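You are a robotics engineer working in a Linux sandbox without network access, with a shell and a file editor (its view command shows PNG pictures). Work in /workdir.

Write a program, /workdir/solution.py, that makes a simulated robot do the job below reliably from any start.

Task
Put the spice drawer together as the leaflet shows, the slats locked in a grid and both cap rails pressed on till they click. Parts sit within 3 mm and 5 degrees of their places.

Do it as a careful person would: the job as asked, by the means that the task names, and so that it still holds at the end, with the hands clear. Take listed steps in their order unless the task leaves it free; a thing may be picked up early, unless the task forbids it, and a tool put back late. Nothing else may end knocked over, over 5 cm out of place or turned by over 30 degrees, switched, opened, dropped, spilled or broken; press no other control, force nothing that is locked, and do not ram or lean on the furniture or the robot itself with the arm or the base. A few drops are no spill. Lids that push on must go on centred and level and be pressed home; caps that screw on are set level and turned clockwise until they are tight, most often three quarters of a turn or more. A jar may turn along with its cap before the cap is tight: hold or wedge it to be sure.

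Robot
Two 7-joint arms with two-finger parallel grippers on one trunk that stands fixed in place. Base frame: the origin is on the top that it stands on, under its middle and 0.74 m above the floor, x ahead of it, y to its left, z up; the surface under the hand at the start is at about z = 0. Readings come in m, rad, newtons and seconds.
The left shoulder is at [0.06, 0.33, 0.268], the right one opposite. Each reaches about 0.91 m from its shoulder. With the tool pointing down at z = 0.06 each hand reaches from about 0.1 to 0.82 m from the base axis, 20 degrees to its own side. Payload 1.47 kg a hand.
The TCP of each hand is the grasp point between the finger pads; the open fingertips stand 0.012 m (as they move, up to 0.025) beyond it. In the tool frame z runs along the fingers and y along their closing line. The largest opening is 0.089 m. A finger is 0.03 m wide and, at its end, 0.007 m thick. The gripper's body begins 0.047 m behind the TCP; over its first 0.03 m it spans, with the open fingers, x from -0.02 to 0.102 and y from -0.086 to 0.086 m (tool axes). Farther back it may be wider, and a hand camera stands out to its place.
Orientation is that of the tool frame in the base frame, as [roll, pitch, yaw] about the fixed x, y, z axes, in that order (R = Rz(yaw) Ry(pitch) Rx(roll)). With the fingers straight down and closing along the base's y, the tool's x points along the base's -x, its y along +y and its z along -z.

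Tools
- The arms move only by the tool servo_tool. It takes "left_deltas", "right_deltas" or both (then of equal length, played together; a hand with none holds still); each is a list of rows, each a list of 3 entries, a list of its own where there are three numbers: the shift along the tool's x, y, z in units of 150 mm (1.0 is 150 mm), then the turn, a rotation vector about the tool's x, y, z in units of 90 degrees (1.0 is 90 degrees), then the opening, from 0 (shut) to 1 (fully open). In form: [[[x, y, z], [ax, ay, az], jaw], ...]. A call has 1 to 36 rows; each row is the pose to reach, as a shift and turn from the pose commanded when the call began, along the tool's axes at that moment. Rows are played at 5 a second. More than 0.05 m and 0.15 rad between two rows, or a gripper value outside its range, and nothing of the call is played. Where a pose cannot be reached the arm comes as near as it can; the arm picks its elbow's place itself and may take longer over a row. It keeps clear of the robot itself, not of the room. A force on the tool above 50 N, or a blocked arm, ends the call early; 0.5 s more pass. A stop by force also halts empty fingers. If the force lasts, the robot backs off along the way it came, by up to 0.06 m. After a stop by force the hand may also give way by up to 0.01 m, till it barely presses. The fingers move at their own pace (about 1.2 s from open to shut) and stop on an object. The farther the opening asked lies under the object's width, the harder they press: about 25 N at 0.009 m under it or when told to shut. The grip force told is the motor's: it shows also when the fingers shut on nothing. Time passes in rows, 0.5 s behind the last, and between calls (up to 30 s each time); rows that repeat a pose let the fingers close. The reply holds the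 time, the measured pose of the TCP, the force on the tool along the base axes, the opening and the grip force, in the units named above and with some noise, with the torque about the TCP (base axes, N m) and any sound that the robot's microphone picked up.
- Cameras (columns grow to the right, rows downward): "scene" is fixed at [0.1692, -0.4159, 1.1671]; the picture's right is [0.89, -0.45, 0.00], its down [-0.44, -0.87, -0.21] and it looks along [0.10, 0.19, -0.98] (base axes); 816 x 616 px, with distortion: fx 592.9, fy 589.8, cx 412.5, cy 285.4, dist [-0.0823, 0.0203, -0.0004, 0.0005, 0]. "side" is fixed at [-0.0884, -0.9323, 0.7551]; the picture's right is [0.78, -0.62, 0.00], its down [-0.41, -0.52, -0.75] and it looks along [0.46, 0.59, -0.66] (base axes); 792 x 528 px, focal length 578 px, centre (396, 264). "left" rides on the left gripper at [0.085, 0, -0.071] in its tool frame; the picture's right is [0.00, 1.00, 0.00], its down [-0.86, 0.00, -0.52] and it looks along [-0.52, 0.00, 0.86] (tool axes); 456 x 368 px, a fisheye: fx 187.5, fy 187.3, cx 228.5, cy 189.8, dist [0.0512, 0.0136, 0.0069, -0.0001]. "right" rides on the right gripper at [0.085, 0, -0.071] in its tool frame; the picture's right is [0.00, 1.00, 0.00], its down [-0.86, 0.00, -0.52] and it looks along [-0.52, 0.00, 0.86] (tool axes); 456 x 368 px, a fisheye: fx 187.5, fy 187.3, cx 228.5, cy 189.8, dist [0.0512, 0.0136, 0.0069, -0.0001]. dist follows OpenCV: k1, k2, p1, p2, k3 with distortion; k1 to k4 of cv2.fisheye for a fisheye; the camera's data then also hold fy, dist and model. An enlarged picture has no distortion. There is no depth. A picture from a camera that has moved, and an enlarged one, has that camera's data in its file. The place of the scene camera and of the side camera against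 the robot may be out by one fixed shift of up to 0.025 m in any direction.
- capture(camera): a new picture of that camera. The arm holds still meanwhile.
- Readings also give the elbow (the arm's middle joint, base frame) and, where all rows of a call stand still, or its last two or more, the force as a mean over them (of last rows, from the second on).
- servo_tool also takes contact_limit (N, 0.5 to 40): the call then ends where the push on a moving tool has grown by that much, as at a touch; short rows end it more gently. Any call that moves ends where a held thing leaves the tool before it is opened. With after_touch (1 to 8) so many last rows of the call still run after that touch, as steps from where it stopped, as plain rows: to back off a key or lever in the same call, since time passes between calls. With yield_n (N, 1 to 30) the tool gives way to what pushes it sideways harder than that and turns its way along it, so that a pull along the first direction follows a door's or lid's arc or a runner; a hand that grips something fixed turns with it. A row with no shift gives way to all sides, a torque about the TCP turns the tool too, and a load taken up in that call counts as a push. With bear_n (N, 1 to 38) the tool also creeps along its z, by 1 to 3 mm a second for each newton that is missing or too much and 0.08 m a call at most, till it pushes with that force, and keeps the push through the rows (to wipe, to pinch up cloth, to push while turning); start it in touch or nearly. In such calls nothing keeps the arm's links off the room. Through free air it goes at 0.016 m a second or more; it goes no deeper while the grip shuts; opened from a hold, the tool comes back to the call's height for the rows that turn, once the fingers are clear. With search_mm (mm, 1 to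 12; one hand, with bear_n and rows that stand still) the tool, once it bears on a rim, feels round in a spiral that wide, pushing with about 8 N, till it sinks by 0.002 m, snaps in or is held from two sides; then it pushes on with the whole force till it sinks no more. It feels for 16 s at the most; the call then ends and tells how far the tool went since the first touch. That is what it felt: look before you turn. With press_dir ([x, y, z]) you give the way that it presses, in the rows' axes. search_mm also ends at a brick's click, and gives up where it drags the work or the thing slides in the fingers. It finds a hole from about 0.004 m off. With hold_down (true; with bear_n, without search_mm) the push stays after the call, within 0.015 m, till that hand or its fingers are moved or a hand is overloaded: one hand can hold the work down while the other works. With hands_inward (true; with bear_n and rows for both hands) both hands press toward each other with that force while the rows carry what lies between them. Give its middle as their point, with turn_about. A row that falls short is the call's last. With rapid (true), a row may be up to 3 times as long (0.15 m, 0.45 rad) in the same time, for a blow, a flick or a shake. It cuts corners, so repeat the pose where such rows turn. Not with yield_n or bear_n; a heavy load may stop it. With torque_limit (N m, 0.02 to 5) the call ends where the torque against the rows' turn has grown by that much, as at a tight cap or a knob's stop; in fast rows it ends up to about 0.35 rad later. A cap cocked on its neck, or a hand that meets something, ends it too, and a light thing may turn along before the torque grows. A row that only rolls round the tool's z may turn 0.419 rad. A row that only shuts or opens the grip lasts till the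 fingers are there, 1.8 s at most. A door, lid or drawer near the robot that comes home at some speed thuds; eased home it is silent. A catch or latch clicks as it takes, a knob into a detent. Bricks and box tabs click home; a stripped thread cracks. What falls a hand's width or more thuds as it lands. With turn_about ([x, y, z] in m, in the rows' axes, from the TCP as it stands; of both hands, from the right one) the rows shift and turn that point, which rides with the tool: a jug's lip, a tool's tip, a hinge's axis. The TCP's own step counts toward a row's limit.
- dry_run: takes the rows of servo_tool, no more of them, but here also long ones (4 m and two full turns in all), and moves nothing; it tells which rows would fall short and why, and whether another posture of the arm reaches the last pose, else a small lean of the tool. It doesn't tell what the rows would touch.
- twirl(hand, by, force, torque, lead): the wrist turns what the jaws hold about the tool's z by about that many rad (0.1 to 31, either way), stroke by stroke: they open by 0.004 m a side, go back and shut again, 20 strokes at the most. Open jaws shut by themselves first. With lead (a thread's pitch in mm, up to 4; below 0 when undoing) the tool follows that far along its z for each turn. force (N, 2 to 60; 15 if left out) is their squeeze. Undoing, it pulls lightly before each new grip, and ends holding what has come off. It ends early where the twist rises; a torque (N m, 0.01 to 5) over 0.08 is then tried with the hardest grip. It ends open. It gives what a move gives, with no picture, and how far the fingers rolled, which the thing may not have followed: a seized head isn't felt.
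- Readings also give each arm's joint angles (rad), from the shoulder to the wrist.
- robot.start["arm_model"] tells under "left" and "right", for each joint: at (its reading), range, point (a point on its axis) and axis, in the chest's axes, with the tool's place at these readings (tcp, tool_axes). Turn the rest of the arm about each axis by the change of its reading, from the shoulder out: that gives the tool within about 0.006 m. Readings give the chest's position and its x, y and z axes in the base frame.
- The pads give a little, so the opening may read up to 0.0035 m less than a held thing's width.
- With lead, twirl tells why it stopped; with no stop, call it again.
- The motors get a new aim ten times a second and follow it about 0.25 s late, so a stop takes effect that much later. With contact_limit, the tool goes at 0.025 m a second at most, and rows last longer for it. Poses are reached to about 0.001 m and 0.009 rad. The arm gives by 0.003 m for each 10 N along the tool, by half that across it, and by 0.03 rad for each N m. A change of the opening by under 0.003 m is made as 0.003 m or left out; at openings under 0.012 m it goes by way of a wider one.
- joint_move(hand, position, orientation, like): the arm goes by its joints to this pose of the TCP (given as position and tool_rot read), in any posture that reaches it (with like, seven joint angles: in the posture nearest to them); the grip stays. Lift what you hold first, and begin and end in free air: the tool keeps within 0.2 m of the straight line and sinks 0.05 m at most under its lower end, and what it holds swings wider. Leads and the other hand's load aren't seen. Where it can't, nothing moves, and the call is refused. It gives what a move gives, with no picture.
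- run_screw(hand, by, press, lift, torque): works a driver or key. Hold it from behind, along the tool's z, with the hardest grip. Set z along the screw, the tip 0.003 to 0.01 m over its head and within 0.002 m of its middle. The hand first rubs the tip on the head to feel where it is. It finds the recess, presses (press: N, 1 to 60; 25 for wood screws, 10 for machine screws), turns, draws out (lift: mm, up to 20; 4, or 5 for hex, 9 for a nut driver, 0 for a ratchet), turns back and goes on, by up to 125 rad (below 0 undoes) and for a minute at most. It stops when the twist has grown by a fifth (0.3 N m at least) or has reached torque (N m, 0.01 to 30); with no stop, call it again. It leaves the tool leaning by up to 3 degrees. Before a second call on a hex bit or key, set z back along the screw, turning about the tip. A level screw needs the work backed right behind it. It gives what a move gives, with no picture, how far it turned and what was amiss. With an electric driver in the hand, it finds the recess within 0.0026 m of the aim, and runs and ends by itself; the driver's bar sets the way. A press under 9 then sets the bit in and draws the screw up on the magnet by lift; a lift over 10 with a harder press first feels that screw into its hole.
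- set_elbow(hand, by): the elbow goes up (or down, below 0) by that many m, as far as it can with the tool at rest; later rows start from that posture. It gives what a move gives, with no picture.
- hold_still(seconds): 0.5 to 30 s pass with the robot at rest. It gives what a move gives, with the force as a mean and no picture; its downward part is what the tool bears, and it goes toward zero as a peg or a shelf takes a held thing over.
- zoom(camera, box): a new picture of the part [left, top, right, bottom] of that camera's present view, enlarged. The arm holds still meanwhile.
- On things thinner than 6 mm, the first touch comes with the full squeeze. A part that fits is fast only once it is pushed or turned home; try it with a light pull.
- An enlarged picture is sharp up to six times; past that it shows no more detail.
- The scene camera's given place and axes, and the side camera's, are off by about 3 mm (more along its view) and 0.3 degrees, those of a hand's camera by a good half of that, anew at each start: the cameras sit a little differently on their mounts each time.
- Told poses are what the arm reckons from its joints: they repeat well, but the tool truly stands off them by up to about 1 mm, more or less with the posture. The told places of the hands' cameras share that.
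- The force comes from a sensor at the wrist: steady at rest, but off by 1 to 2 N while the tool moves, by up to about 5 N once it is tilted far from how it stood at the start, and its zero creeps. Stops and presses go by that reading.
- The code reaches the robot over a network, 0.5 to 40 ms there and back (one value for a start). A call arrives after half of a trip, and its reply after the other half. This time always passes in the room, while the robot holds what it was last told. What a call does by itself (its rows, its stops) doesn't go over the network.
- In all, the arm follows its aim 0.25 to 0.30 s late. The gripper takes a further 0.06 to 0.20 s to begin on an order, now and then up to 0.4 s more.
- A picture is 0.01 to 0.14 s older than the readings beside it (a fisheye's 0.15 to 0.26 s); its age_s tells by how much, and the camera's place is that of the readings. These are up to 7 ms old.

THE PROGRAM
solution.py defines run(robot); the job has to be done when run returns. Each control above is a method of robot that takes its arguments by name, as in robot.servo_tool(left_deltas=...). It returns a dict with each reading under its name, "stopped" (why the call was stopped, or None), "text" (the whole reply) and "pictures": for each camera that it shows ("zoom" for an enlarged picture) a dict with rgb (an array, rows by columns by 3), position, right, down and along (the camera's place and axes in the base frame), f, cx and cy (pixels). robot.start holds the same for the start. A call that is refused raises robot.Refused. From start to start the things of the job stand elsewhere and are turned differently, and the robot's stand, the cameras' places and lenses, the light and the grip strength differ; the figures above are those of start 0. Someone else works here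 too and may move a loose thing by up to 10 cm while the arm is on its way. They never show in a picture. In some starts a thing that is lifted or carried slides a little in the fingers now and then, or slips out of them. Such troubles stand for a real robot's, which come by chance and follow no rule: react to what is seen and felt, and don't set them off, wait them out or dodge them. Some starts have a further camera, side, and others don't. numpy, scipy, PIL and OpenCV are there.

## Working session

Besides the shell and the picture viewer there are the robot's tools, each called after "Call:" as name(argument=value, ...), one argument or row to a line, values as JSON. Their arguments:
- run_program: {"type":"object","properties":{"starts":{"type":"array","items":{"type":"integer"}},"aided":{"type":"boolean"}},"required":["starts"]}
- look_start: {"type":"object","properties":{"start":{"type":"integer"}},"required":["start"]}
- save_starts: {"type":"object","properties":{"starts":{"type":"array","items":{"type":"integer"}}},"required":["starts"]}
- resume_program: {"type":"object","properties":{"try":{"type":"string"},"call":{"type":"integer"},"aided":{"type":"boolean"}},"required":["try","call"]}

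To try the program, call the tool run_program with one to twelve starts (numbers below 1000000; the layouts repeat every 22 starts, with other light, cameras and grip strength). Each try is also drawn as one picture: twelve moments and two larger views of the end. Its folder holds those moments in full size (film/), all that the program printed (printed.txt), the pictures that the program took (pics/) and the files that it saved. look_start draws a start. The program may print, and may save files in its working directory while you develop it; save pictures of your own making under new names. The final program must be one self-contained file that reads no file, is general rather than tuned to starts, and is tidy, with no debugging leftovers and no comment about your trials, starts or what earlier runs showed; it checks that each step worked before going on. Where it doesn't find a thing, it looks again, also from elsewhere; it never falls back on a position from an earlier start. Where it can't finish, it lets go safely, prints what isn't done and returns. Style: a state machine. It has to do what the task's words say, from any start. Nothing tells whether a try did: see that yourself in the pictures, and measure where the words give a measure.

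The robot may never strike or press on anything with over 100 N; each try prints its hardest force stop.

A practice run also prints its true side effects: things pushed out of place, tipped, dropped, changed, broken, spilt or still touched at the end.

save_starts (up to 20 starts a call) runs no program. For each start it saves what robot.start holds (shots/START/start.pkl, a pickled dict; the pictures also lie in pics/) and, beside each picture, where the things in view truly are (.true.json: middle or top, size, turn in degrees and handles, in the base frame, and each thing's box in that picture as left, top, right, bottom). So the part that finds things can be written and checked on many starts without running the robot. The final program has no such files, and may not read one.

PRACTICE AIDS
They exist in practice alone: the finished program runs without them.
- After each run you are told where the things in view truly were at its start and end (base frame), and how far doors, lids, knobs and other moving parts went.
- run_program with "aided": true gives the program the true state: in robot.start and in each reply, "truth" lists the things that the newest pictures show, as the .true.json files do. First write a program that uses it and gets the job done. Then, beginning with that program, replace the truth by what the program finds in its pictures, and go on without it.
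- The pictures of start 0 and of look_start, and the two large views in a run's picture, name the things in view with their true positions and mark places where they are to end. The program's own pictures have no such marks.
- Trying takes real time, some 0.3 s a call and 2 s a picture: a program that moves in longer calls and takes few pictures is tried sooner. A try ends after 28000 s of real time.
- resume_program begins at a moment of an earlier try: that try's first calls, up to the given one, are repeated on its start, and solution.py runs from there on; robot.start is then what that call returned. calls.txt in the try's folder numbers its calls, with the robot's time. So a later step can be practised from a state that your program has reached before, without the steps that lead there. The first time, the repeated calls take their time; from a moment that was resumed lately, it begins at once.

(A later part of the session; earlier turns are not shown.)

View /workdir/v/a.png

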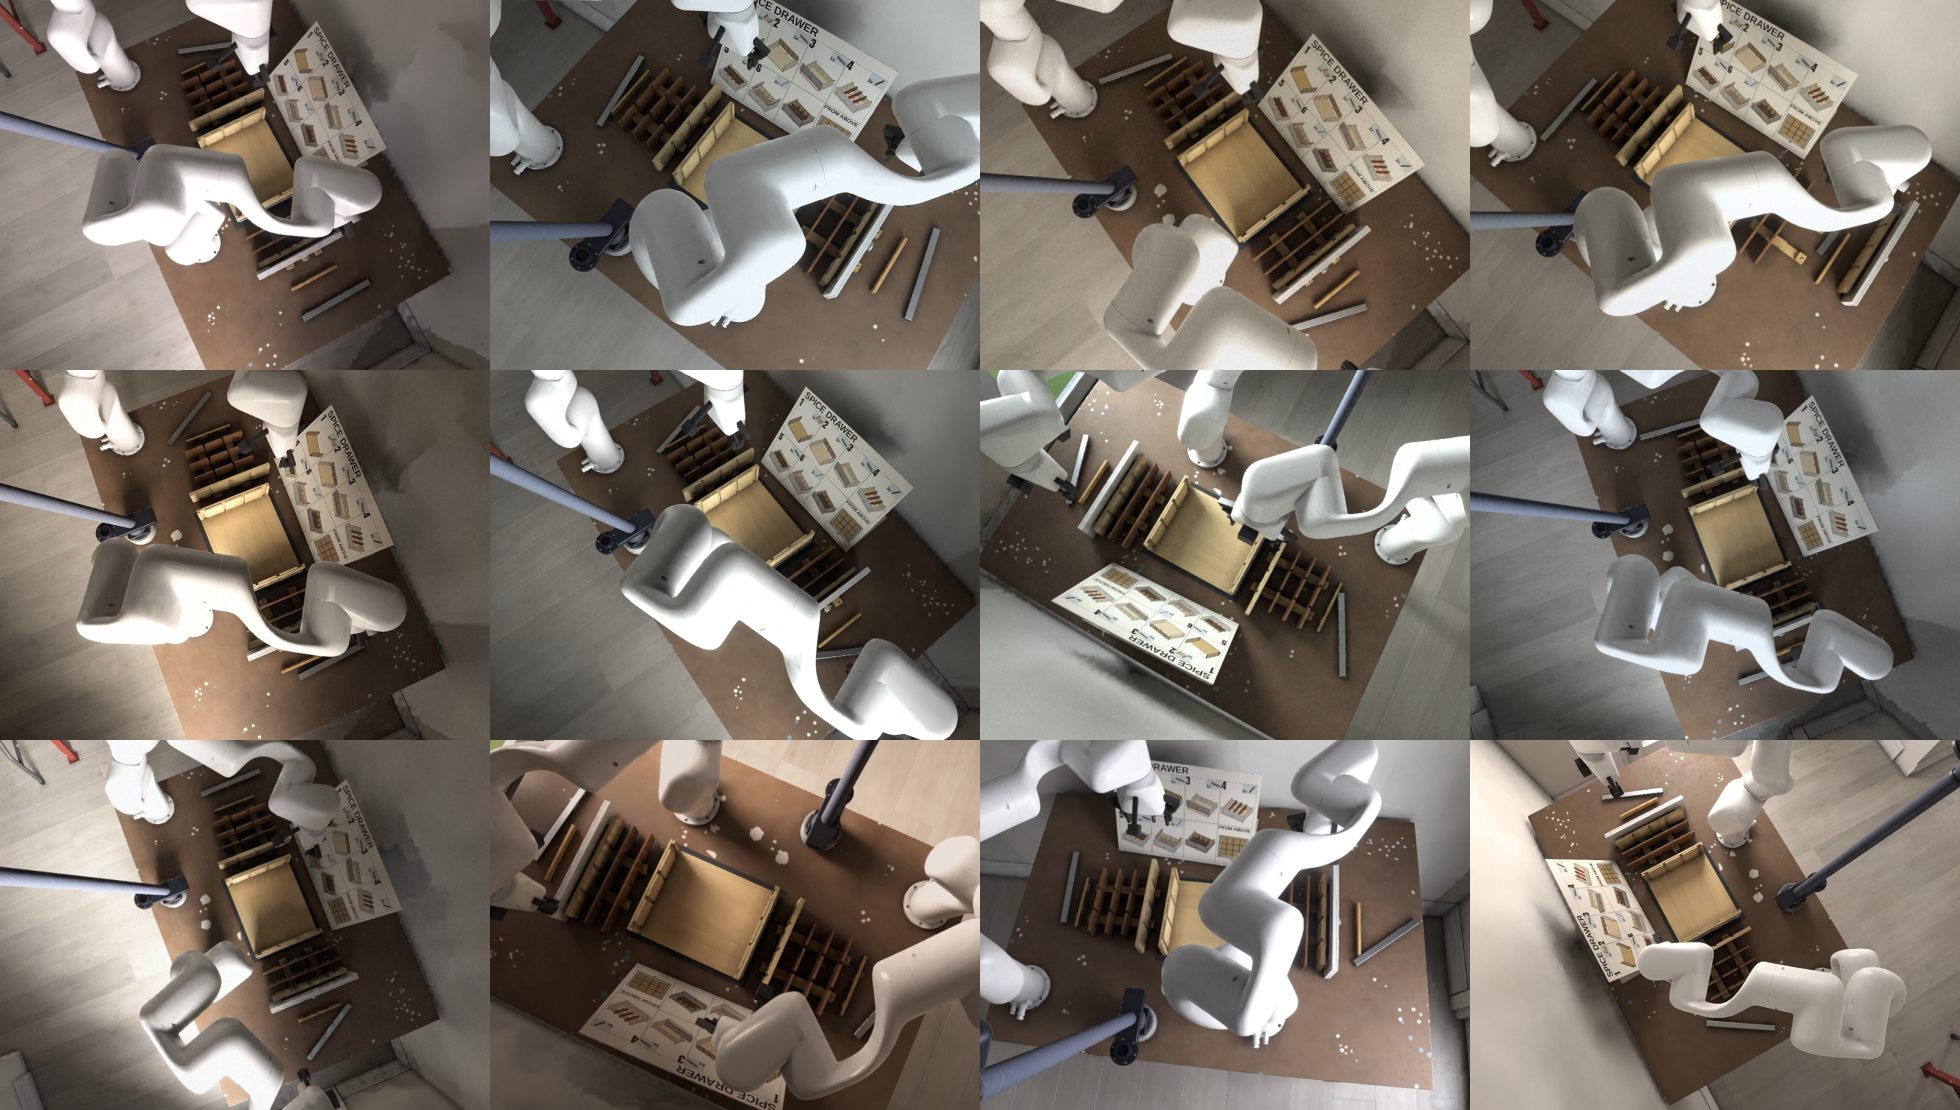

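```bash
cd /workdir; python3 -c "
import json,glob,pickle,collections
seen=collections.Counter()
D={}
for i in range(22):
    d={}
    for f in sorted(glob.glob(f'shots/{i}/pics/*.true.json')):
        for t in json.load(open(f))['things']:
            d[(t['name'],tuple(t['centre']),round(t['yaw'])%360,t['tilt'])]=t
    D[i]=d
    for k in d: seen[k]+=1
for i in range(22):
    s=pickle.load(open(f'shots/{i}/start.pkl','rb'))
    print(i,len(D[i]),'side' in s['pictures'],s['left_position'],s['right_position'],s['pictures']['scene']['position'],s['pictures']['scene']['f'],s['pictures']['scene']['rgb'].shape, s['pictures']['left']['f'],s['pictures']['left']['rgb'].shape, s['pictures']['left'].get('model'))
    print('     ',[k for k in sorted(D[i]) if seen[k]<10])
"
```

```text
0 11 True [0.3913, -0.0206, 0.3649] [0.4019, -0.4118, 0.2993] [ 0.1692 -0.4159  1.1671] 592.9 (616, 816, 3) 187.5 (368, 456, 3) fisheye
      [('cap rail', (0.36, -0.682, 0.007), 91, 0), ('cap rail', (0.39, 0.282, 0.007), 252, 0), ('drawer leaflet', (0.589, -0.135, 0.133), 267, 0)]
1 11 True [0.4624, -0.0305, 0.2765] [0.4069, -0.4695, 0.3619] [ 0.0053 -0.3788  1.1146] 749.4 (616, 816, 3) 187.5 (368, 456, 3) fisheye
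      [('cap rail', (0.319, 0.259, 0.007), 281, 0), ('cap rail', (0.362, -0.668, 0.007), 281, 0), ('drawer leaflet', (0.579, -0.139, 0.133), 270, 0)]
2 11 True [0.3893, -0.0397, 0.3197] [0.1967, -0.7065, 0.3067] [ 0.1159 -0.3385  1.1547] 665.2 (616, 816, 3) 187.5 (368, 456, 3) fisheye
      [('cap rail', (0.255, -0.632, 0.007), 248, 0), ('cap rail', (0.262, 0.3, 0.007), 255, 0), ('drawer leaflet', (0.585, -0.238, 0.133), 269, 0)]
3 11 True [0.5275, -0.0158, 0.2654] [0.3946, -0.5052, 0.2938] [ 0.0466 -0.4083  1.1094] 690.2 (616, 816, 3) 187.5 (368, 456, 3) fisheye
      [('cap rail', (0.232, 0.268, 0.007), 272, 0), ('cap rail', (0.437, -0.562, 0.007), 266, 0), ('drawer leaflet', (0.608, -0.163, 0.133), 271, 0), ('spice drawer front', (0.403, -0.673, 0.05), 0, 0)]
4 11 True [0.4627, -0.0113, 0.2668] [0.4163, -0.4438, 0.3489] [ 0.2245 -0.3488  1.1517] 597.0 (616, 816, 3) 187.5 (368, 456, 3) fisheye
      [('cap rail', (0.291, 0.315, 0.007), 123, 0), ('cap rail', (0.414, -0.619, 0.007), 93, 0), ('drawer leaflet', (0.59, -0.154, 0.133), 267, 0)]
5 11 True [0.3172, -0.0464, 0.3677] [0.1978, -0.706, 0.3105] [ 0.0327 -0.4874  1.1179] 620.2 (616, 816, 3) 187.5 (368, 456, 3) fisheye
      [('cap rail', (0.31, -0.653, 0.007), 60, 0), ('cap rail', (0.329, 0.277, 0.007), 110, 0), ('drawer leaflet', (0.592, -0.202, 0.133), 273, 0)]
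6 11 True [0.3164, -0.0511, 0.3677] [0.436, -0.4912, 0.3658] [ 0.5236 -0.0194  1.1785] 660.0 (616, 816, 3) 187.5 (368, 456, 3) fisheye
      [('cap rail', (0.316, -0.663, 0.007), 290, 0), ('cap rail', (0.383, 0.297, 0.007), 116, 0), ('drawer leaflet', (0.605, -0.186, 0.133), 273, 0)]
7 11 True [0.3905, -0.0315, 0.2852] [0.4054, -0.4967, 0.2925] [ 0.1978 -0.2489  1.134 ] 551.5 (616, 816, 3) 187.5 (368, 456, 3) fisheye
      [('cap rail', (0.245, 0.27, 0.007), 85, 0), ('cap rail', (0.261, -0.637, 0.007), 87, 0), ('drawer leaflet', (0.591, -0.107, 0.133), 272, 0)]
8 11 True [0.4619, -0.0334, 0.2376] [0.197, -0.7067, 0.2623] [ 0.2142 -0.262   1.2078] 554.7 (616, 816, 3) 187.5 (368, 456, 3) fisheye
      [('cap rail', (0.337, -0.668, 0.007), 301, 0), ('cap rail', (0.35, 0.315, 0.007), 91, 0), ('drawer leaflet', (0.586, -0.13, 0.133), 269, 0)]
9 11 True [0.5264, 0.0096, 0.2798] [0.4532, -0.4567, 0.3283] [ 0.4449 -0.0559  1.1699] 769.6 (616, 816, 3) 187.5 (368, 456, 3) fisheye
      [('cap rail', (0.255, -0.63, 0.007), 262, 0), ('cap rail', (0.33, 0.326, 0.007), 251, 0), ('drawer leaflet', (0.59, -0.069, 0.133), 272, 0)]
10 11 True [0.463, 0.0017, 0.2934] [0.3925, -0.4105, 0.3633] [-0.097  -0.2593  1.1452] 692.4 (616, 816, 3) 187.5 (368, 456, 3) fisheye
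      [('cap rail', (0.3, -0.673, 0.007), 38, 0), ('cap rail', (0.38, 0.284, 0.007), 275, 0), ('drawer leaflet', (0.606, -0.055, 0.133), 266, 0)]
11 11 True [0.4629, 0.0124, 0.2587] [0.3702, -0.5231, 0.3473] [0.368  0.0624 1.1987] 553.5 (616, 816, 3) 187.5 (368, 456, 3) fisheye
      [('cap rail', (0.326, -0.658, 0.007), 248, 0), ('cap rail', (0.386, 0.306, 0.007), 57, 0), ('drawer leaflet', (0.596, -0.235, 0.133), 272, 0)]
12 11 True [0.3167, -0.0481, 0.3677] [0.3782, -0.473, 0.3412] [ 0.3639 -0.0697  1.181 ] 783.2 (616, 816, 3) 187.5 (368, 456, 3) fisheye
      [('cap rail', (0.265, -0.621, 0.007), 258, 0), ('cap rail', (0.336, 0.303, 0.007), 303, 0), ('drawer leaflet', (0.592, -0.159, 0.133), 270, 0)]
13 11 True [0.4628, 0.0041, 0.3254] [0.2075, -0.7021, 0.2889] [ 0.0205 -0.339   1.1198] 774.3 (616, 816, 3) 187.5 (368, 456, 3) fisheye
      [('cap rail', (0.35, 0.251, 0.007), 265, 0), ('cap rail', (0.385, -0.622, 0.007), 277, 0), ('drawer leaflet', (0.599, -0.097, 0.133), 276, 0)]
14 11 True [0.3888, -0.0487, 0.3055] [0.4536, -0.4703, 0.3608] [ 0.2989 -0.4196  1.1285] 554.4 (616, 816, 3) 187.5 (368, 456, 3) fisheye
      [('cap rail', (0.293, 0.28, 0.007), 91, 0), ('cap rail', (0.362, -0.676, 0.007), 88, 0), ('drawer leaflet', (0.602, -0.094, 0.133), 272, 0)]
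15 11 True [0.4615, -0.0347, 0.2379] [0.4007, -0.4674, 0.2745] [-0.0144  0.0543  1.0948] 745.5 (616, 816, 3) 187.5 (368, 456, 3) fisheye
      [('cap rail', (0.281, 0.296, 0.007), 259, 0), ('cap rail', (0.354, -0.646, 0.007), 116, 0), ('drawer leaflet', (0.614, -0.166, 0.133), 271, 0)]
16 11 True [0.3898, -0.0364, 0.2923] [0.408, -0.4168, 0.3003] [ 0.2495 -0.5028  1.4006] 810.9 (616, 816, 3) 187.5 (368, 456, 3) fisheye
      [('cap rail', (0.31, -0.557, 0.007), 271, 0), ('cap rail', (0.334, 0.249, 0.007), 267, 0), ('drawer back panel', (0.328, 0.025, 0.04), 180, 0), ('drawer leaflet', (0.608, -0.096, 0.133), 270, 0)]
17 11 True [0.4624, -0.0164, 0.3429] [0.4343, -0.4706, 0.2754] [ 0.2513 -0.3232  1.1512] 570.1 (616, 816, 3) 187.5 (368, 456, 3) fisheye
      [('cap rail', (0.3, 0.297, 0.007), 107, 0), ('cap rail', (0.4, -0.645, 0.007), 85, 0), ('drawer leaflet', (0.601, -0.125, 0.133), 267, 0)]
18 11 True [0.4614, -0.0339, 0.2376] [0.339, -0.4787, 0.3681] [ 0.203  -0.2966  1.2126] 524.1 (616, 816, 3) 187.5 (368, 456, 3) fisheye
      [('cap rail', (0.336, -0.685, 0.007), 246, 0), ('cap rail', (0.341, 0.326, 0.007), 97, 0), ('drawer leaflet', (0.593, -0.079, 0.133), 270, 0)]
19 11 True [0.5162, 0.0181, 0.3252] [0.3448, -0.4627, 0.2615] [-0.0243 -0.3516  1.1311] 749.4 (616, 816, 3) 187.5 (368, 456, 3) fisheye
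      [('cap rail', (0.345, 0.309, 0.007), 232, 0), ('cap rail', (0.415, -0.616, 0.007), 302, 0), ('drawer leaflet', (0.597, -0.149, 0.133), 275, 0)]
20 11 True [0.4631, -0.0152, 0.3544] [0.1959, -0.7067, 0.3171] [ 0.0449 -0.0853  1.1495] 766.2 (616, 816, 3) 187.5 (368, 456, 3) fisheye
      [('cap rail', (0.273, -0.646, 0.007), 81, 0), ('cap rail', (0.363, 0.276, 0.007), 278, 0), ('drawer leaflet', (0.604, -0.161, 0.133), 273, 0)]
21 11 True [0.4622, 0.0159, 0.3383] [0.4095, -0.4924, 0.3208] [ 0.2092 -0.0194  1.1176] 647.6 (616, 816, 3) 187.5 (368, 456, 3) fisheye
      [('cap rail', (0.363, 0.26, 0.007), 255, 0), ('cap rail', (0.416, -0.572, 0.007), 85, 0), ('drawer leaflet', (0.608, -0.187, 0.133), 273, 0)]
```

```bash
cd /workdir; cat > lib.py <<'EOF'
import numpy as np, cv2
from scipy.spatial.transform import Rotation as Rot

def down(yaw=0.0):
    return Rot.from_euler('z', yaw).as_matrix() @ np.diag([-1.0, 1.0, -1.0])

class Arm:
    def __init__(s, robot, name):
        s.robot, s.name = robot, name
        r = robot.start
        s.p = np.array(r[name+'_position'], float)
        s.R = Rot.from_euler('xyz', r[name+'_tool_rot']).as_matrix()
        s.jaw = r[name+'_grip_width']/0.089
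        s.jaw = min(1, s.jaw)
        s.last = r
    def rows(s, path):
        return [[list(s.R.T @ (p - s.p) / 0.15), list(Rot.from_matrix(s.R.T @ R).as_rotvec() / (np.pi/2)), float(j)] for p, R, j in path]
    def move(s, p=None, R=None, jaw=None, step=0.04, hold=1, **kw):
        p = s.p if p is None else np.array(p, float)
        R = s.R if R is None else R
        jaw = s.jaw if jaw is None else jaw
        rv = Rot.from_matrix(s.R.T @ R).as_rotvec()
        n = max(1, int(np.ceil(max(np.linalg.norm(p - s.p)/step, np.linalg.norm(rv)/0.14))))
        path = [(s.p + (p - s.p)*k/n, s.R @ Rot.from_rotvec(rv*k/n).as_matrix(), jaw) for k in range(1, n+1)]
        path += [path[-1]]*hold
        for i in range(0, len(path), 36):
            part = path[i:i+36]
            r = s.robot.servo_tool(**{s.name+'_deltas': s.rows(part)}, **kw)
            s.last = r
            s.p, s.R, s.jaw = part[-1]
            if r['stopped']:
                s.p = np.array(r[s.name+'_position'], float)
                s.R = Rot.from_euler('xyz', r[s.name+'_tool_rot']).as_matrix()
                break
        return r
EOF
cat lib.py > solution.py; cat >> solution.py <<'EOF'

def run(robot):
    L, R = Arm(robot,'left'), Arm(robot,'right')
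    r = L.move([0.3,0.35,0.35], down()); print(r['text'], list(r['pictures']))
    r = R.move([0.25,-0.65,0.35], down()); print(r['text'])
    r = robot.capture(camera='scene'); print(r['text'])
    pic = r['pictures']['scene']
    def proj(P):
        d = np.array(P)-pic['position']; z = d@pic['along']
        return pic['cx']+pic['f']*(d@pic['right'])/z, pic['cy']+pic['f']*(d@pic['down'])/z
    u,v = proj([0.6,-0.135,0.133])
    r = robot.zoom(camera='scene', box=[int(u-130),int(v-130),int(u+130),int(v+130)]); print(r['text']); print({k:(v if k!='rgb' else v.shape) for k,v in r['pictures']['zoom'].items()})
    u,v = proj([0.315,-0.18,0.04])
    r = robot.zoom(camera='scene', box=[int(u-110),int(v-110),int(u+110),int(v+110)])
    r = R.move([0.40,-0.135,0.25], down())
    r = robot.capture(camera='right')
    r = robot.zoom(camera='right', box=[100,140,356,320]); print({k:(v if k!='rgb' else v.shape) for k,v in r['pictures']['zoom'].items()})
    r = R.move([0.40,-0.135,0.25], Rot.from_euler('y',-0.7).as_matrix()@down())
    r = robot.capture(camera='right')
    r = robot.zoom(camera='right', box=[80,10,376,240])
    r = robot.zoom(camera='right', box=[100,50,230,170])
    r = robot.zoom(camera='right', box=[226,50,356,170])
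EOF
```

```text
(no output)
```

Call:
run_program(
  starts=[0],
  aided=true,
)

```text
start 0: the program ran to its end; ended at 11 s after 13 calls; force stops 0; side effects: none; picture: runs/004_start0/film.png
truly, at the start (base frame, m): drawer back panel middle [0.33, 0.025, 0.04], turned -180.0 degrees; spice drawer front middle [0.33, -0.499, 0.055], turned 0.0 degrees; short divider slat middle [0.33, 0.078, 0.032], turned 0.0 degrees; short divider slat middle [0.33, 0.126, 0.032], turned 0.0 degrees; short divider slat middle [0.33, 0.174, 0.032], turned 0.0 degrees; long divider slat middle [0.33, -0.385, 0.032], turned 0.0 degrees; long divider slat middle [0.33, -0.433, 0.032], turned 0.0 degrees; cap rail middle [0.39, 0.282, 0.007], turned -108.0 degrees; cap rail middle [0.36, -0.682, 0.007], turned 91.0 degrees; drawer leaflet middle [0.589, -0.135, 0.133], turned -93.0 degrees; drawer frame middle [0.315, -0.18, 0.046], turned -90.0 degrees
truly, at the end (base frame, m): drawer back panel middle [0.33, 0.025, 0.04], turned -180.0 degrees; spice drawer front middle [0.33, -0.499, 0.055], turned 0.0 degrees; short divider slat middle [0.33, 0.078, 0.032], turned 0.0 degrees; short divider slat middle [0.33, 0.126, 0.032], turned 0.0 degrees; short divider slat middle [0.33, 0.174, 0.032], turned 0.0 degrees; long divider slat middle [0.33, -0.385, 0.032], turned 0.0 degrees; long divider slat middle [0.33, -0.433, 0.032], turned 0.0 degrees; cap rail middle [0.39, 0.282, 0.007], turned -108.0 degrees; cap rail middle [0.36, -0.682, 0.007], turned 91.0 degrees; drawer frame middle [0.315, -0.18, 0.046], turned -90.0 degrees; drawer leaflet middle [0.589, -0.135, 0.133], turned -93.0 degrees
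time_s: 2.9
left_position: [0.2995, 0.3501, 0.3501]
left_tool_rot: [-3.14, 0.0, -3.141]
left_contact_force: [0.1, -0.2, 0.0]
left_torque: [0.04, 0.01, 0.0]
left_grip_width: 0.0889
left_grasp_force: 0.1
left_joint angles: [0.571, -0.901, -0.367, 2.334, -0.284, 1.67, -2.834]
left_elbow: [-0.0973, 0.4539, 0.4881]
right_position: [0.4019, -0.4118, 0.2993]
right_tool_rot: [-3.14, 0.002, 3.14]
right_contact_force: [0.0, 0.0, -0.2]
right_torque: [0.0, -0.01, 0.0]
right_grip_width: 0.0889
right_grasp_force: 0.1
right_joint angles: [-1.051, -0.569, 0.639, 2.243, 0.333, 1.382, 2.588]
right_elbow: [0.0261, -0.208, 0.538]
left joints allow a turn about the tool's z of: [1.571, -6.283]
chest position: [0.0, -0.0, 0.268]
chest axes: [[1.0, 0.0001, 0.0], [-0.0001, 1.0, 0.0], [0.0, 0.0, 1.0]] []
time_s: 5.4
left_position: [0.2997, 0.3497, 0.3503]
left_tool_rot: [-3.14, 0.002, -3.141]
left_contact_force: [0.1, -0.1, 0.0]
left_torque: [0.02, 0.02, 0.0]
left_grip_width: 0.0889
left_grasp_force: 0.2
left_joint angles: [0.571, -0.899, -0.365, 2.332, -0.284, 1.67, -2.833]
left_elbow: [-0.0969, 0.4529, 0.489]
right_position: [0.2503, -0.6499, 0.3503]
right_tool_rot: [-3.14, 0.0, 3.14]
right_contact_force: [-0.1, 0.1, -0.2]
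right_torque: [-0.03, 0.0, 0.01]
right_grip_width: 0.0889
right_grasp_force: 0.1
right_joint angles: [-1.241, -0.365, 0.166, 2.049, 0.059, 1.45, 2.053]
right_elbow: [0.05, -0.274, 0.5602]
right joints allow a turn about the tool's z of: [1.047, -6.283]
chest position: [0.0, -0.0, 0.268]
chest axes: [[1.0, 0.0, 0.0], [0.0, 1.0, 0.0], [0.0, 0.0, 1.0]]
taken
2.28 times; it has an f, cx and cy of its own
{'position': array([ 0.1692, -0.4159,  1.1671]), 'right': array([ 0.8911, -0.4539,  0.    ]), 'down': array([-0.4437, -0.8711, -0.2106]), 'along': array([ 0.0956,  0.1877, -0.9776]), 'f': 1349.6, 'cx': 86.0, 'cy': 582.6, 'age_s': 0.081, 'rgb': (612, 816, 3)}
{'position': array([ 0.3146, -0.1345,  0.3203]), 'right': array([ 5.0e-04,  1.0e+00, -1.7e-03]), 'down': array([8.546e-01, 4.000e-04, 5.194e-01]), 'along': array([ 0.5194, -0.0017, -0.8546]), 'f': 247.2, 'cx': 229.0, 'cy': 150.2, 'age_s': 0.171, 'rgb': (456, 456, 3)}
```

```bash
cd /workdir; ls -R runs/004_start0; cat runs/004_start0/calls.txt | cut -c1-300
```

```text
runs/004_start0:
calls.txt
film
film.png
pics
printed.txt
solution.py

runs/004_start0/film:
00_0s.png
01_0s.png
02_5s.png
03_5s.png
04_5s.png
05_5s.png
06_5s.png
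07_11s.png
08_11s.png
09_11s.png
10_11s.png
11_11s.png

runs/004_start0/pics:
000_left.json
000_left.png
000_right.json
000_right.png
000_scene.json
000_scene.png
000_side.json
000_side.png
004_scene.json
004_scene.png
005_zoom.json
005_zoom.png
006_zoom.json
006_zoom.png
008_right.json
008_right.png
009_zoom.json
009_zoom.png
012_right.json
012_right.png
013_zoom.json
013_zoom.png
014_zoom.json
014_zoom.png
015_zoom.json
015_zoom.png
1 2.9 s servo_tool
2 5.4 s servo_tool
3 5.4 s capture
4 5.5 s zoom
5 5.5 s zoom
6 9.1 s servo_tool
7 9.2 s capture
8 9.2 s zoom
9 10.9 s servo_tool
10 10.9 s capture
11 10.9 s zoom
12 11.0 s zoom
13 11.0 s zoom
```

View /workdir/runs/004_start0/pics/005_zoom.png

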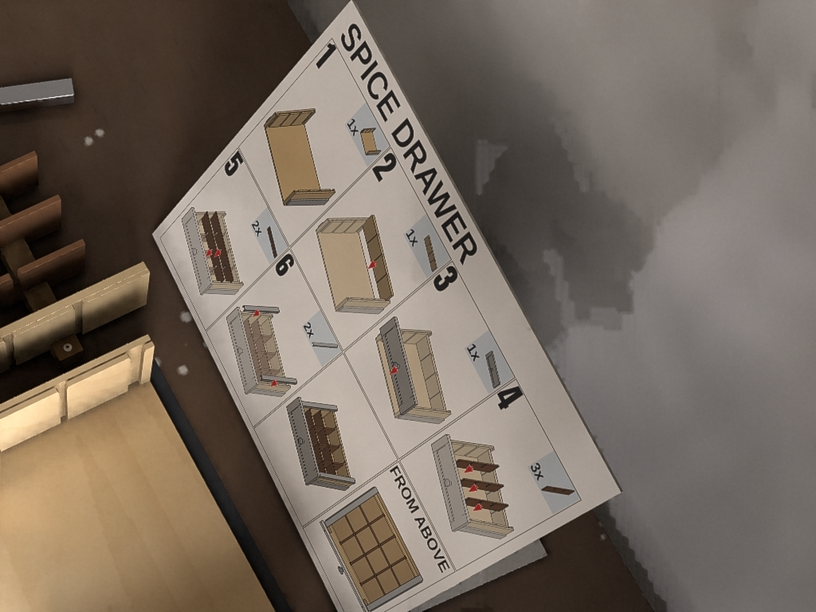

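View /workdir/runs/004_start0/pics/006_zoom.png

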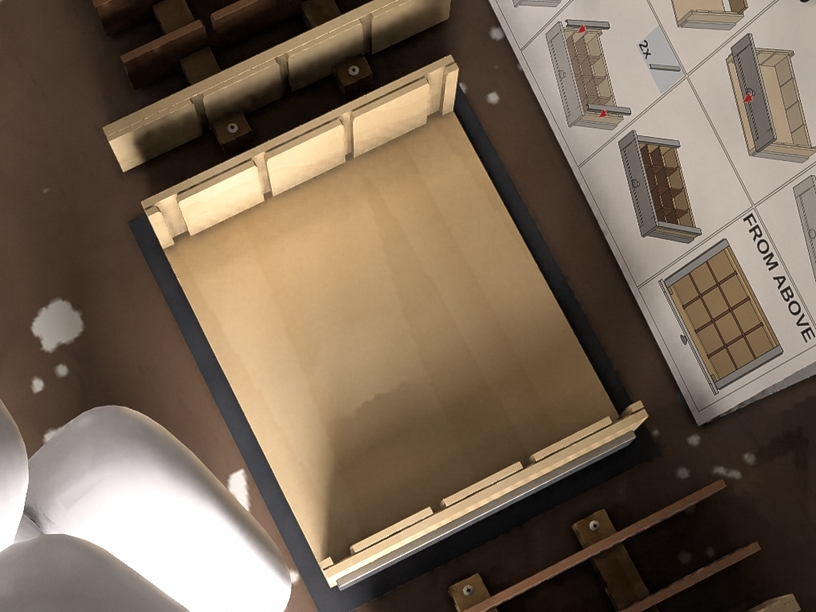

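```bash
cd /workdir; python3 -c "
import cv2,numpy as np
ims=[cv2.imread(f'runs/004_start0/pics/{n}.png') for n in ('012_right','013_zoom','014_zoom','015_zoom')]
print([i.shape for i in ims])
ims=[cv2.resize(cv2.rotate(i,cv2.ROTATE_180),(900,900*i.shape[0]//i.shape[1]),interpolation=cv2.INTER_CUBIC) for i in ims]
H=max(i.shape[0] for i in ims)
ims=[np.pad(i,((0,H-i.shape[0]),(0,0),(0,0))) for i in ims]
cv2.imwrite('v/a.png',np.vstack([np.hstack(ims[:2]),np.hstack(ims[:1:-1])]))
"
```

```text
[(368, 456, 3), (456, 456, 3), (456, 456, 3), (456, 456, 3)]
```

View /workdir/v/a.png

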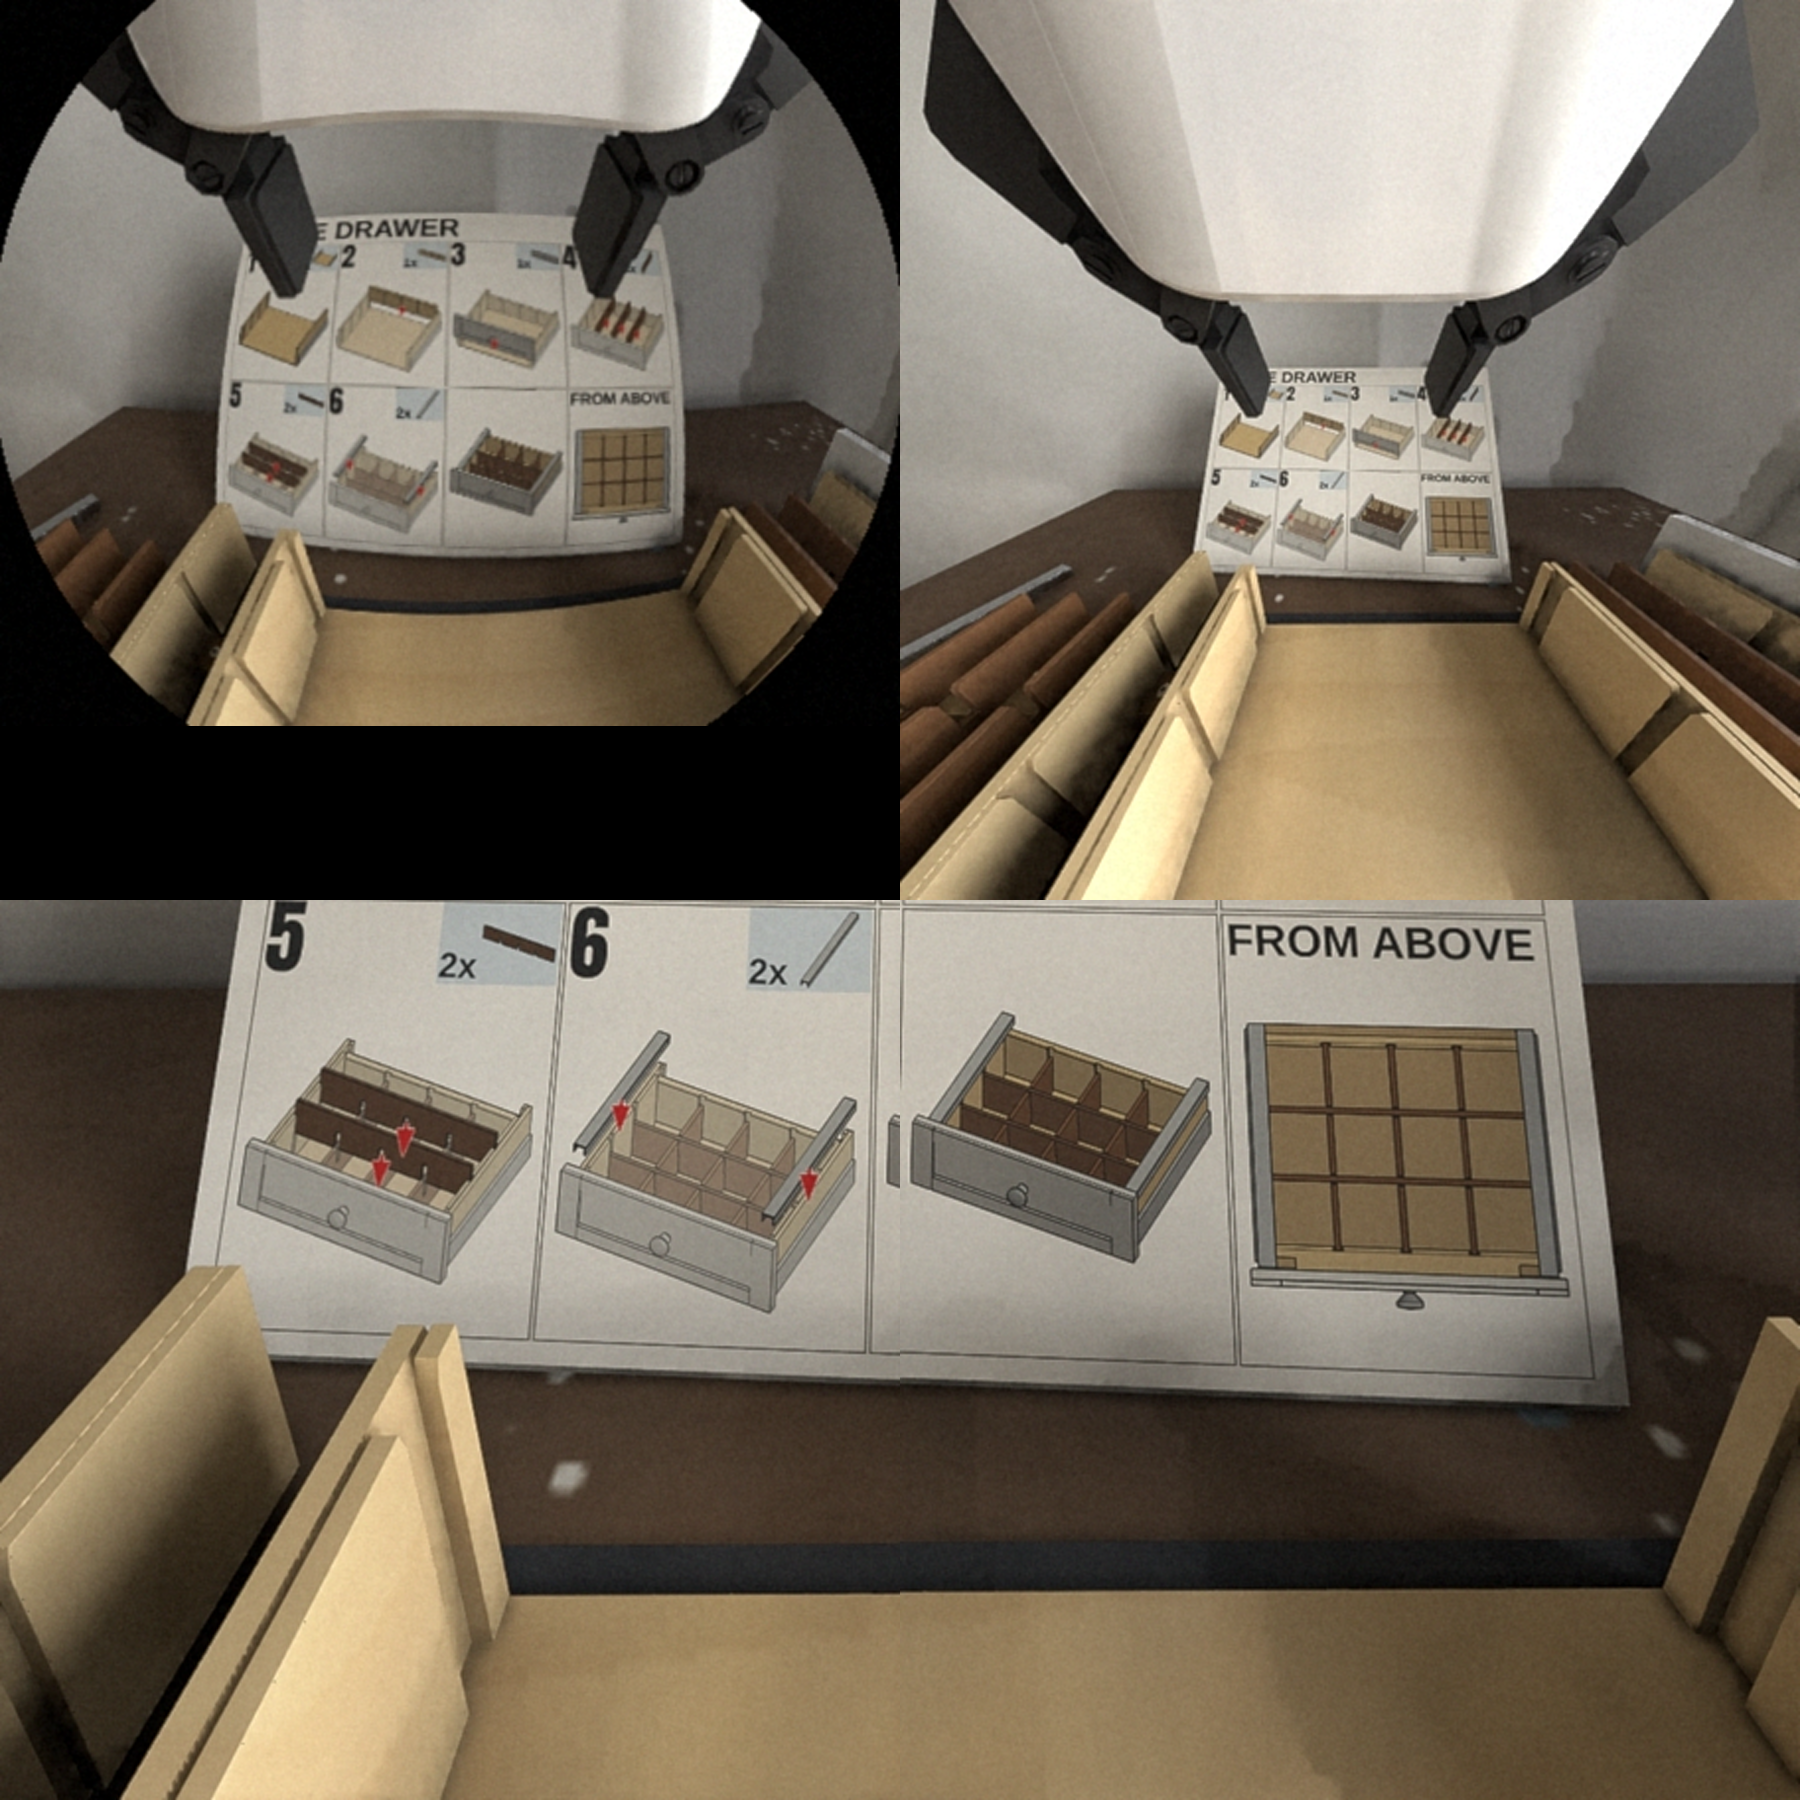

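```bash
cd /workdir; cat >> lib.py <<'EOF'

CAM_P = np.array([0.085, 0, -0.071])
CAM_R = np.array([[0, 1, 0], [-0.855, 0, -0.519], [-0.519, 0, 0.855]]).T
def fish(arm, P):
    C = arm.p + arm.R @ CAM_P
    d = (arm.R @ CAM_R).T @ (np.array(P) - C)
    th = np.arctan2(np.hypot(d[0], d[1]), d[2]); ph = np.arctan2(d[1], d[0])
    r = 187.5*th*(1+0.0512*th**2+0.0136*th**4+0.0069*th**6)
    return 228.5 + r*np.cos(ph), 189.8 + r*np.sin(ph)
def peek(arm, P, half=40, tag=''):
    u, v = fish(arm, P)
    u = np.clip(u, half, 456-half); v = np.clip(v, half, 368-half)
    r = arm.robot.zoom(camera=arm.name, box=[int(u-half), int(v-half), int(u+half), int(v+half)])
    pic = r['pictures']['zoom']
    if tag:
        import pickle
        pickle.dump(pic, open(tag+'.pkl', 'wb'))
    return pic
def cam_at(arm, C, yaw=0.0, tilt=0.0):
    R = Rot.from_euler('z', yaw).as_matrix() @ Rot.from_euler('y', -tilt).as_matrix() @ down()
    r = arm.move(np.array(C) - R @ CAM_P, R, hold=3)
    err = np.array(r[arm.name+'_position']) - (np.array(C) - R @ CAM_P)
    print(arm.name, 'at', r[arm.name+'_position'], 'err', np.round(err, 4), r['stopped'], r[arm.name+'_joint angles'])
    return r
EOF
cat lib.py > solution.py; cat >> solution.py <<'EOF'

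def run(robot):
    L, R = Arm(robot,'left'), Arm(robot,'right')
    L.move([0.3,0.35,0.35], down())
    for nm, x, y in [('fr',0.21,-0.32),('mr',0.315,-0.32),('br',0.42,-0.32),('bl',0.42,-0.04),('ml',0.315,-0.04),('fl',0.21,-0.04)]:
        cam_at(R, [x, y+(0.0 if y<-0.2 else 0.0), 0.25]); peek(R, [x,y,0.09], 38, 'top_'+nm)
    for nm, x, y in [('fr',0.21,-0.32),('mr',0.315,-0.32),('br',0.42,-0.32)]:
        cam_at(R, [x, y+0.17, 0.23], -np.pi/2 ); peek(R, [x,y,0.06], 38, 'in_'+nm)
    for nm, x, y in [('fa',0.2,-0.49),('fb',0.33,-0.49),('fc',0.46,-0.49)]:
        cam_at(R, [x, y+0.12, 0.26], -np.pi/2 ); peek(R, [x,y,0.06], 45, 'in_'+nm)
    for nm, x, y in [('fc',0.46,-0.485),('fb',0.33,-0.485),('fa',0.2,-0.485)]:
        cam_at(R, [x, y, 0.26], -np.pi/2 ); peek(R, [x,y,0.09], 38, 'top_'+nm)
    cam_at(R, [0.2, -0.682, 0.13], 0 ); peek(R, [0.25,-0.682,0.0], 38, 'rail')
    R.move([0.3,-0.6,0.35], down())
    for nm, x, y in [('ba',0.22,0.025),('bb',0.33,0.025),('bc',0.44,0.025)]:
        cam_at(L, [x, y+0.0, 0.25], 0 ); peek(L, [x,y,0.075], 38, 'top_'+nm)
    for nm, x, y in [('sa',0.26,0.126),('sb',0.40,0.126)]:
        cam_at(L, [x, y+0.0, 0.25], 0 ); peek(L, [x,y,0.06], 60, 'top_'+nm)
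    for nm, x, y in [('sa',0.26,0.174),('sb',0.40,0.174)]:
        cam_at(L, [x, y+0.12, 0.2], -np.pi/2 ); peek(L, [x,y,0.04], 50, 'in_'+nm)
EOF
cat > view.py <<'EOF'
import pickle, numpy as np, cv2, sys, json
def load(p):
    if p.endswith('.pkl'): return pickle.load(open(p,'rb'))
    d=json.load(open(p[:-4]+'.json')); d={k:(np.array(v) if isinstance(v,list) else v) for k,v in d.items()}; d['rgb']=cv2.imread(p)[:,:,::-1]; return d
def proj(pic,P):
    d=np.asarray(P)-pic['position']
    x,y,z=d@pic['right'],d@pic['down'],d@pic['along']
    if pic.get('model')=='fisheye':
        th=np.arctan2(np.hypot(x,y),z); k=pic['dist']; r=th*(1+k[0]*th**2+k[1]*th**4+k[2]*th**6+k[3]*th**8)/np.maximum(np.hypot(x,y),1e-9); a,b=x*r,y*r
    else:
        a,b=x/z,y/z
        if pic.get('model')=='radial':
            k=pic['dist']; r2=a*a+b*b; g=1+k[0]*r2+k[1]*r2*r2+k[4]*r2**3
            a,b=a*g+2*k[2]*a*b+k[3]*(r2+2*a*a), b*g+k[2]*(r2+2*b*b)+2*k[3]*a*b
    return np.stack([pic['cx']+pic['f']*a,pic['cy']+pic.get('fy',pic['f'])*b],-1)
def ortho(pic,o,ex,ey,ur,vr,res=0.0001,grid=0.01,gain=1.0):
    u=np.arange(ur[0],ur[1],res); v=np.arange(vr[1],vr[0],-res)
    P=np.array(o)+u[None,:,None]*np.array(ex)+v[:,None,None]*np.array(ey)
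    m=proj(pic,P).astype(np.float32)-0.5
    im=cv2.remap(np.ascontiguousarray(pic['rgb'][:,:,::-1]),m[...,0],m[...,1],cv2.INTER_CUBIC)
    if gain!=1: im=(255*(im/255.)**(1/gain)).astype(np.uint8)
    if grid:
        for g in np.arange(np.ceil(ur[0]/grid),ur[1]/grid)*grid:
            c=int(round((g-ur[0])/res)); im[::6,c:c+1]=(255,255,0); cv2.putText(im,f'{g*1000:.0f}',(c+2,12),0,0.4,(0,255,0),1)
        for g in np.arange(np.ceil(vr[0]/grid),vr[1]/grid)*grid:
            c=int(round((vr[1]-g)/res)); im[c:c+1,::6]=(255,255,0); cv2.putText(im,f'{g*1000:.0f}',(2,c-2),0,0.4,(0,255,0),1)
    return im
def tile(ims,n,out='v/a.png'):
    H=max(i.shape[0] for i in ims); W=max(i.shape[1] for i in ims)
    ims=[np.pad(i,((0,H-i.shape[0]+4),(0,W-i.shape[1]+4),(0,0))) for i in ims]
    while len(ims)%n: ims.append(np.zeros_like(ims[0]))
    cv2.imwrite(out,np.vstack([np.hstack(ims[i:i+n]) for i in range(0,len(ims),n)]))
def raw(p,gain=1.0,s=1):
    im=np.ascontiguousarray(load(p)['rgb'][:,:,::-1])
    if gain!=1: im=(255*(im/255.)**(1/gain)).astype(np.uint8)
    if s!=1: im=cv2.resize(im,None,fx=s,fy=s,interpolation=cv2.INTER_CUBIC)
    cv2.putText(im,p.split('/')[-1],(2,14),0,0.5,(0,255,0),1); return im
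EOF
```

```text
(no output)
```

Call:
run_program(
  starts=[0],
)

```text
start 0: the program ran to its end; ended at 48 s after 48 calls; force stops 1, the hardest at 50 N; side effects: none; picture: runs/005_start0/film.png
truly, at the start (base frame, m): drawer back panel middle [0.33, 0.025, 0.04], turned -180.0 degrees; spice drawer front middle [0.33, -0.499, 0.055], turned 0.0 degrees; short divider slat middle [0.33, 0.078, 0.032], turned 0.0 degrees; short divider slat middle [0.33, 0.126, 0.032], turned 0.0 degrees; short divider slat middle [0.33, 0.174, 0.032], turned 0.0 degrees; long divider slat middle [0.33, -0.385, 0.032], turned 0.0 degrees; long divider slat middle [0.33, -0.433, 0.032], turned 0.0 degrees; cap rail middle [0.39, 0.282, 0.007], turned -108.0 degrees; cap rail middle [0.36, -0.682, 0.007], turned 91.0 degrees; drawer leaflet middle [0.589, -0.135, 0.133], turned -93.0 degrees; drawer frame middle [0.315, -0.18, 0.046], turned -90.0 degrees
truly, at the end (base frame, m): drawer back panel middle [0.33, 0.025, 0.04], turned -180.0 degrees; spice drawer front middle [0.33, -0.499, 0.055], turned 0.0 degrees; short divider slat middle [0.33, 0.078, 0.032], turned 0.0 degrees; short divider slat middle [0.33, 0.126, 0.032], turned 0.0 degrees; short divider slat middle [0.33, 0.174, 0.032], turned 0.0 degrees; long divider slat middle [0.33, -0.385, 0.032], turned 0.0 degrees; long divider slat middle [0.33, -0.433, 0.032], turned 0.0 degrees; cap rail middle [0.39, 0.282, 0.007], turned -108.0 degrees; cap rail middle [0.36, -0.682, 0.007], turned 91.0 degrees; drawer frame middle [0.315, -0.18, 0.046], turned -90.0 degrees
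 [0.     0.0001 0.    ] None [-1.445, -1.045, 1.541, 1.792, 1.051, 1.485, 3.061]
right at [0.4076, -0.0403, 0.1796] err [ 0.0076 -0.0003  0.0006] None [-1.084, -1.147, 1.34, 2.096, 1.093, 1.538, 3.061]
right at [0.4077, -0.0403, 0.1793] err [ 0.1127 -0.0003  0.0003] None [-1.087, -1.145, 1.344, 2.093, 1.091, 1.541, 3.061]
right at [0.4078, -0.0403, 0.1794] err [0.1978 0.1947 0.0204] None [-1.087, -1.145, 1.344, 2.093, 1.091, 1.541, 3.061]
right at [0.4078, -0.0403, 0.1794] err [0.0928 0.1947 0.0204] None [-1.087, -1.145, 1.344, 2.093, 1.091, 1.541, 3.061]
right at [0.4078, -0.0403, 0.1793] err [-0.0122  0.1947  0.0203] None [-1.087, -1.145, 1.344, 2.093, 1.091, 1.541, 3.061]
right at [0.6271, -0.26, 0.2095] err [0.4271 0.195  0.0205] None [-2.053, -0.998, 1.614, 1.562, 0.997, 1.538, 2.69]
right at [0.6273, -0.1299, 0.2091] err [0.2973 0.3251 0.0201] None [-1.955, -1.042, 1.655, 1.405, 1.035, 1.583, 2.944]
right at [0.6268, -0.0458, 0.2089] err [0.1668 0.4092 0.0199] None [-2.011, -1.412, 1.239, 1.178, 1.545, 1.937, 3.061]
right at [0.6292, -0.0469, 0.209] err [0.1692 0.5231 0.02  ] None [-2.021, -1.41, 1.241, 1.166, 1.545, 1.936, 3.063]
right at [0.6293, -0.1763, 0.2087] err [0.2993 0.3937 0.0197] None [-2.061, -1.459, 1.19, 1.44, 1.503, 1.962, 2.745]
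right at [0.6299, -0.3058, 0.2085] err [0.4299 0.2642 0.0195] None [-2.215, -1.45, 1.199, 1.538, 1.456, 1.944, 2.484]
right at [0.6471, -0.2958, 0.1965] err [0.3621 0.3862 0.1375] stopped in row 4 (right hand): the force on the tool passed its limit at 50 N (the readings are from after the stop); the commanded pose is now the measured one [-2.224, -1.454, 1.234, 1.484, 1.466, 1.897, 2.292]
left at [0.3046, 0.025, 0.1792] err [-0.0004  0.      0.0002] None [0.852, -0.202, 0.042, 2.405, 0.01, 0.937, -2.255]
left at [0.4146, 0.0247, 0.1794] err [-0.0004 -0.0003  0.0004] None [0.757, 0.047, -0.047, 2.133, 0.003, 0.96, -2.433]
left at [0.5249, 0.0247, 0.1792] err [-0.0001 -0.0003  0.0002] None [0.653, 0.328, -0.082, 1.761, 0.03, 1.051, -2.581]
left at [0.3445, 0.1261, 0.1789] err [-0.0005  0.0001 -0.0001] None [0.663, -0.346, -0.04, 2.536, -0.016, 0.949, -2.506]
left at [0.4852, 0.1261, 0.1794] err [0.0002 0.0001 0.0004] None [0.586, 0.058, -0.141, 2.121, 0.01, 0.962, -2.702]
left at [0.2605, 0.2081, 0.1294] err [ 0.0005 -0.0009  0.0004] None [1.997, -2.005, -1.058, 2.812, -1.229, 2.143, -3.06]
left at [0.2707, 0.2071, 0.1297] err [-0.1293 -0.0019  0.0007] None [2.026, -2.025, -1.058, 2.78, -1.255, 2.173, -3.068]
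```

```bash
cd /workdir; head -8 runs/005_start0/printed.txt; ls runs/005_start0; python3 -c "
from view import *
d='runs/005_start0/'
tile([raw(d+n+'.pkl',1.3) for n in ('top_fr','top_mr','top_br','top_bl','top_ba','top_bb','top_bc','top_sa','top_sb')],3)
"
```

```text
right at [0.2952, -0.3197, 0.1792] err [0.0002 0.0003 0.0002] None [-0.707, -1.056, 0.663, 2.817, 0.586, 1.318, 2.641]
right at [0.4, -0.3199, 0.179] err [0.     0.0001 0.    ] None [-0.972, -0.644, 0.922, 2.536, 0.564, 1.101, 2.704]
right at [0.5055, -0.3202, 0.1794] err [ 0.0005 -0.0002  0.0004] None [-1.524, -0.33, 1.466, 2.201, 0.389, 1.011, 2.868]
right at [0.505, -0.0399, 0.179] err [0.     0.0001 0.    ] None [-1.445, -1.045, 1.541, 1.792, 1.051, 1.485, 3.061]
right at [0.4076, -0.0403, 0.1796] err [ 0.0076 -0.0003  0.0006] None [-1.084, -1.147, 1.34, 2.096, 1.093, 1.538, 3.061]
right at [0.4077, -0.0403, 0.1793] err [ 0.1127 -0.0003  0.0003] None [-1.087, -1.145, 1.344, 2.093, 1.091, 1.541, 3.061]
right at [0.4078, -0.0403, 0.1794] err [0.1978 0.1947 0.0204] None [-1.087, -1.145, 1.344, 2.093, 1.091, 1.541, 3.061]
right at [0.4078, -0.0403, 0.1794] err [0.0928 0.1947 0.0204] None [-1.087, -1.145, 1.344, 2.093, 1.091, 1.541, 3.061]
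calls.txt
film
film.png
in_br.pkl
in_fa.pkl
in_fb.pkl
in_fc.pkl
in_fr.pkl
in_mr.pkl
in_sa.pkl
in_sb.pkl
pics
printed.txt
rail.pkl
solution.py
top_ba.pkl
top_bb.pkl
top_bc.pkl
top_bl.pkl
top_br.pkl
top_fa.pkl
top_fb.pkl
top_fc.pkl
top_fl.pkl
top_fr.pkl
top_ml.pkl
top_mr.pkl
top_sa.pkl
top_sb.pkl
```

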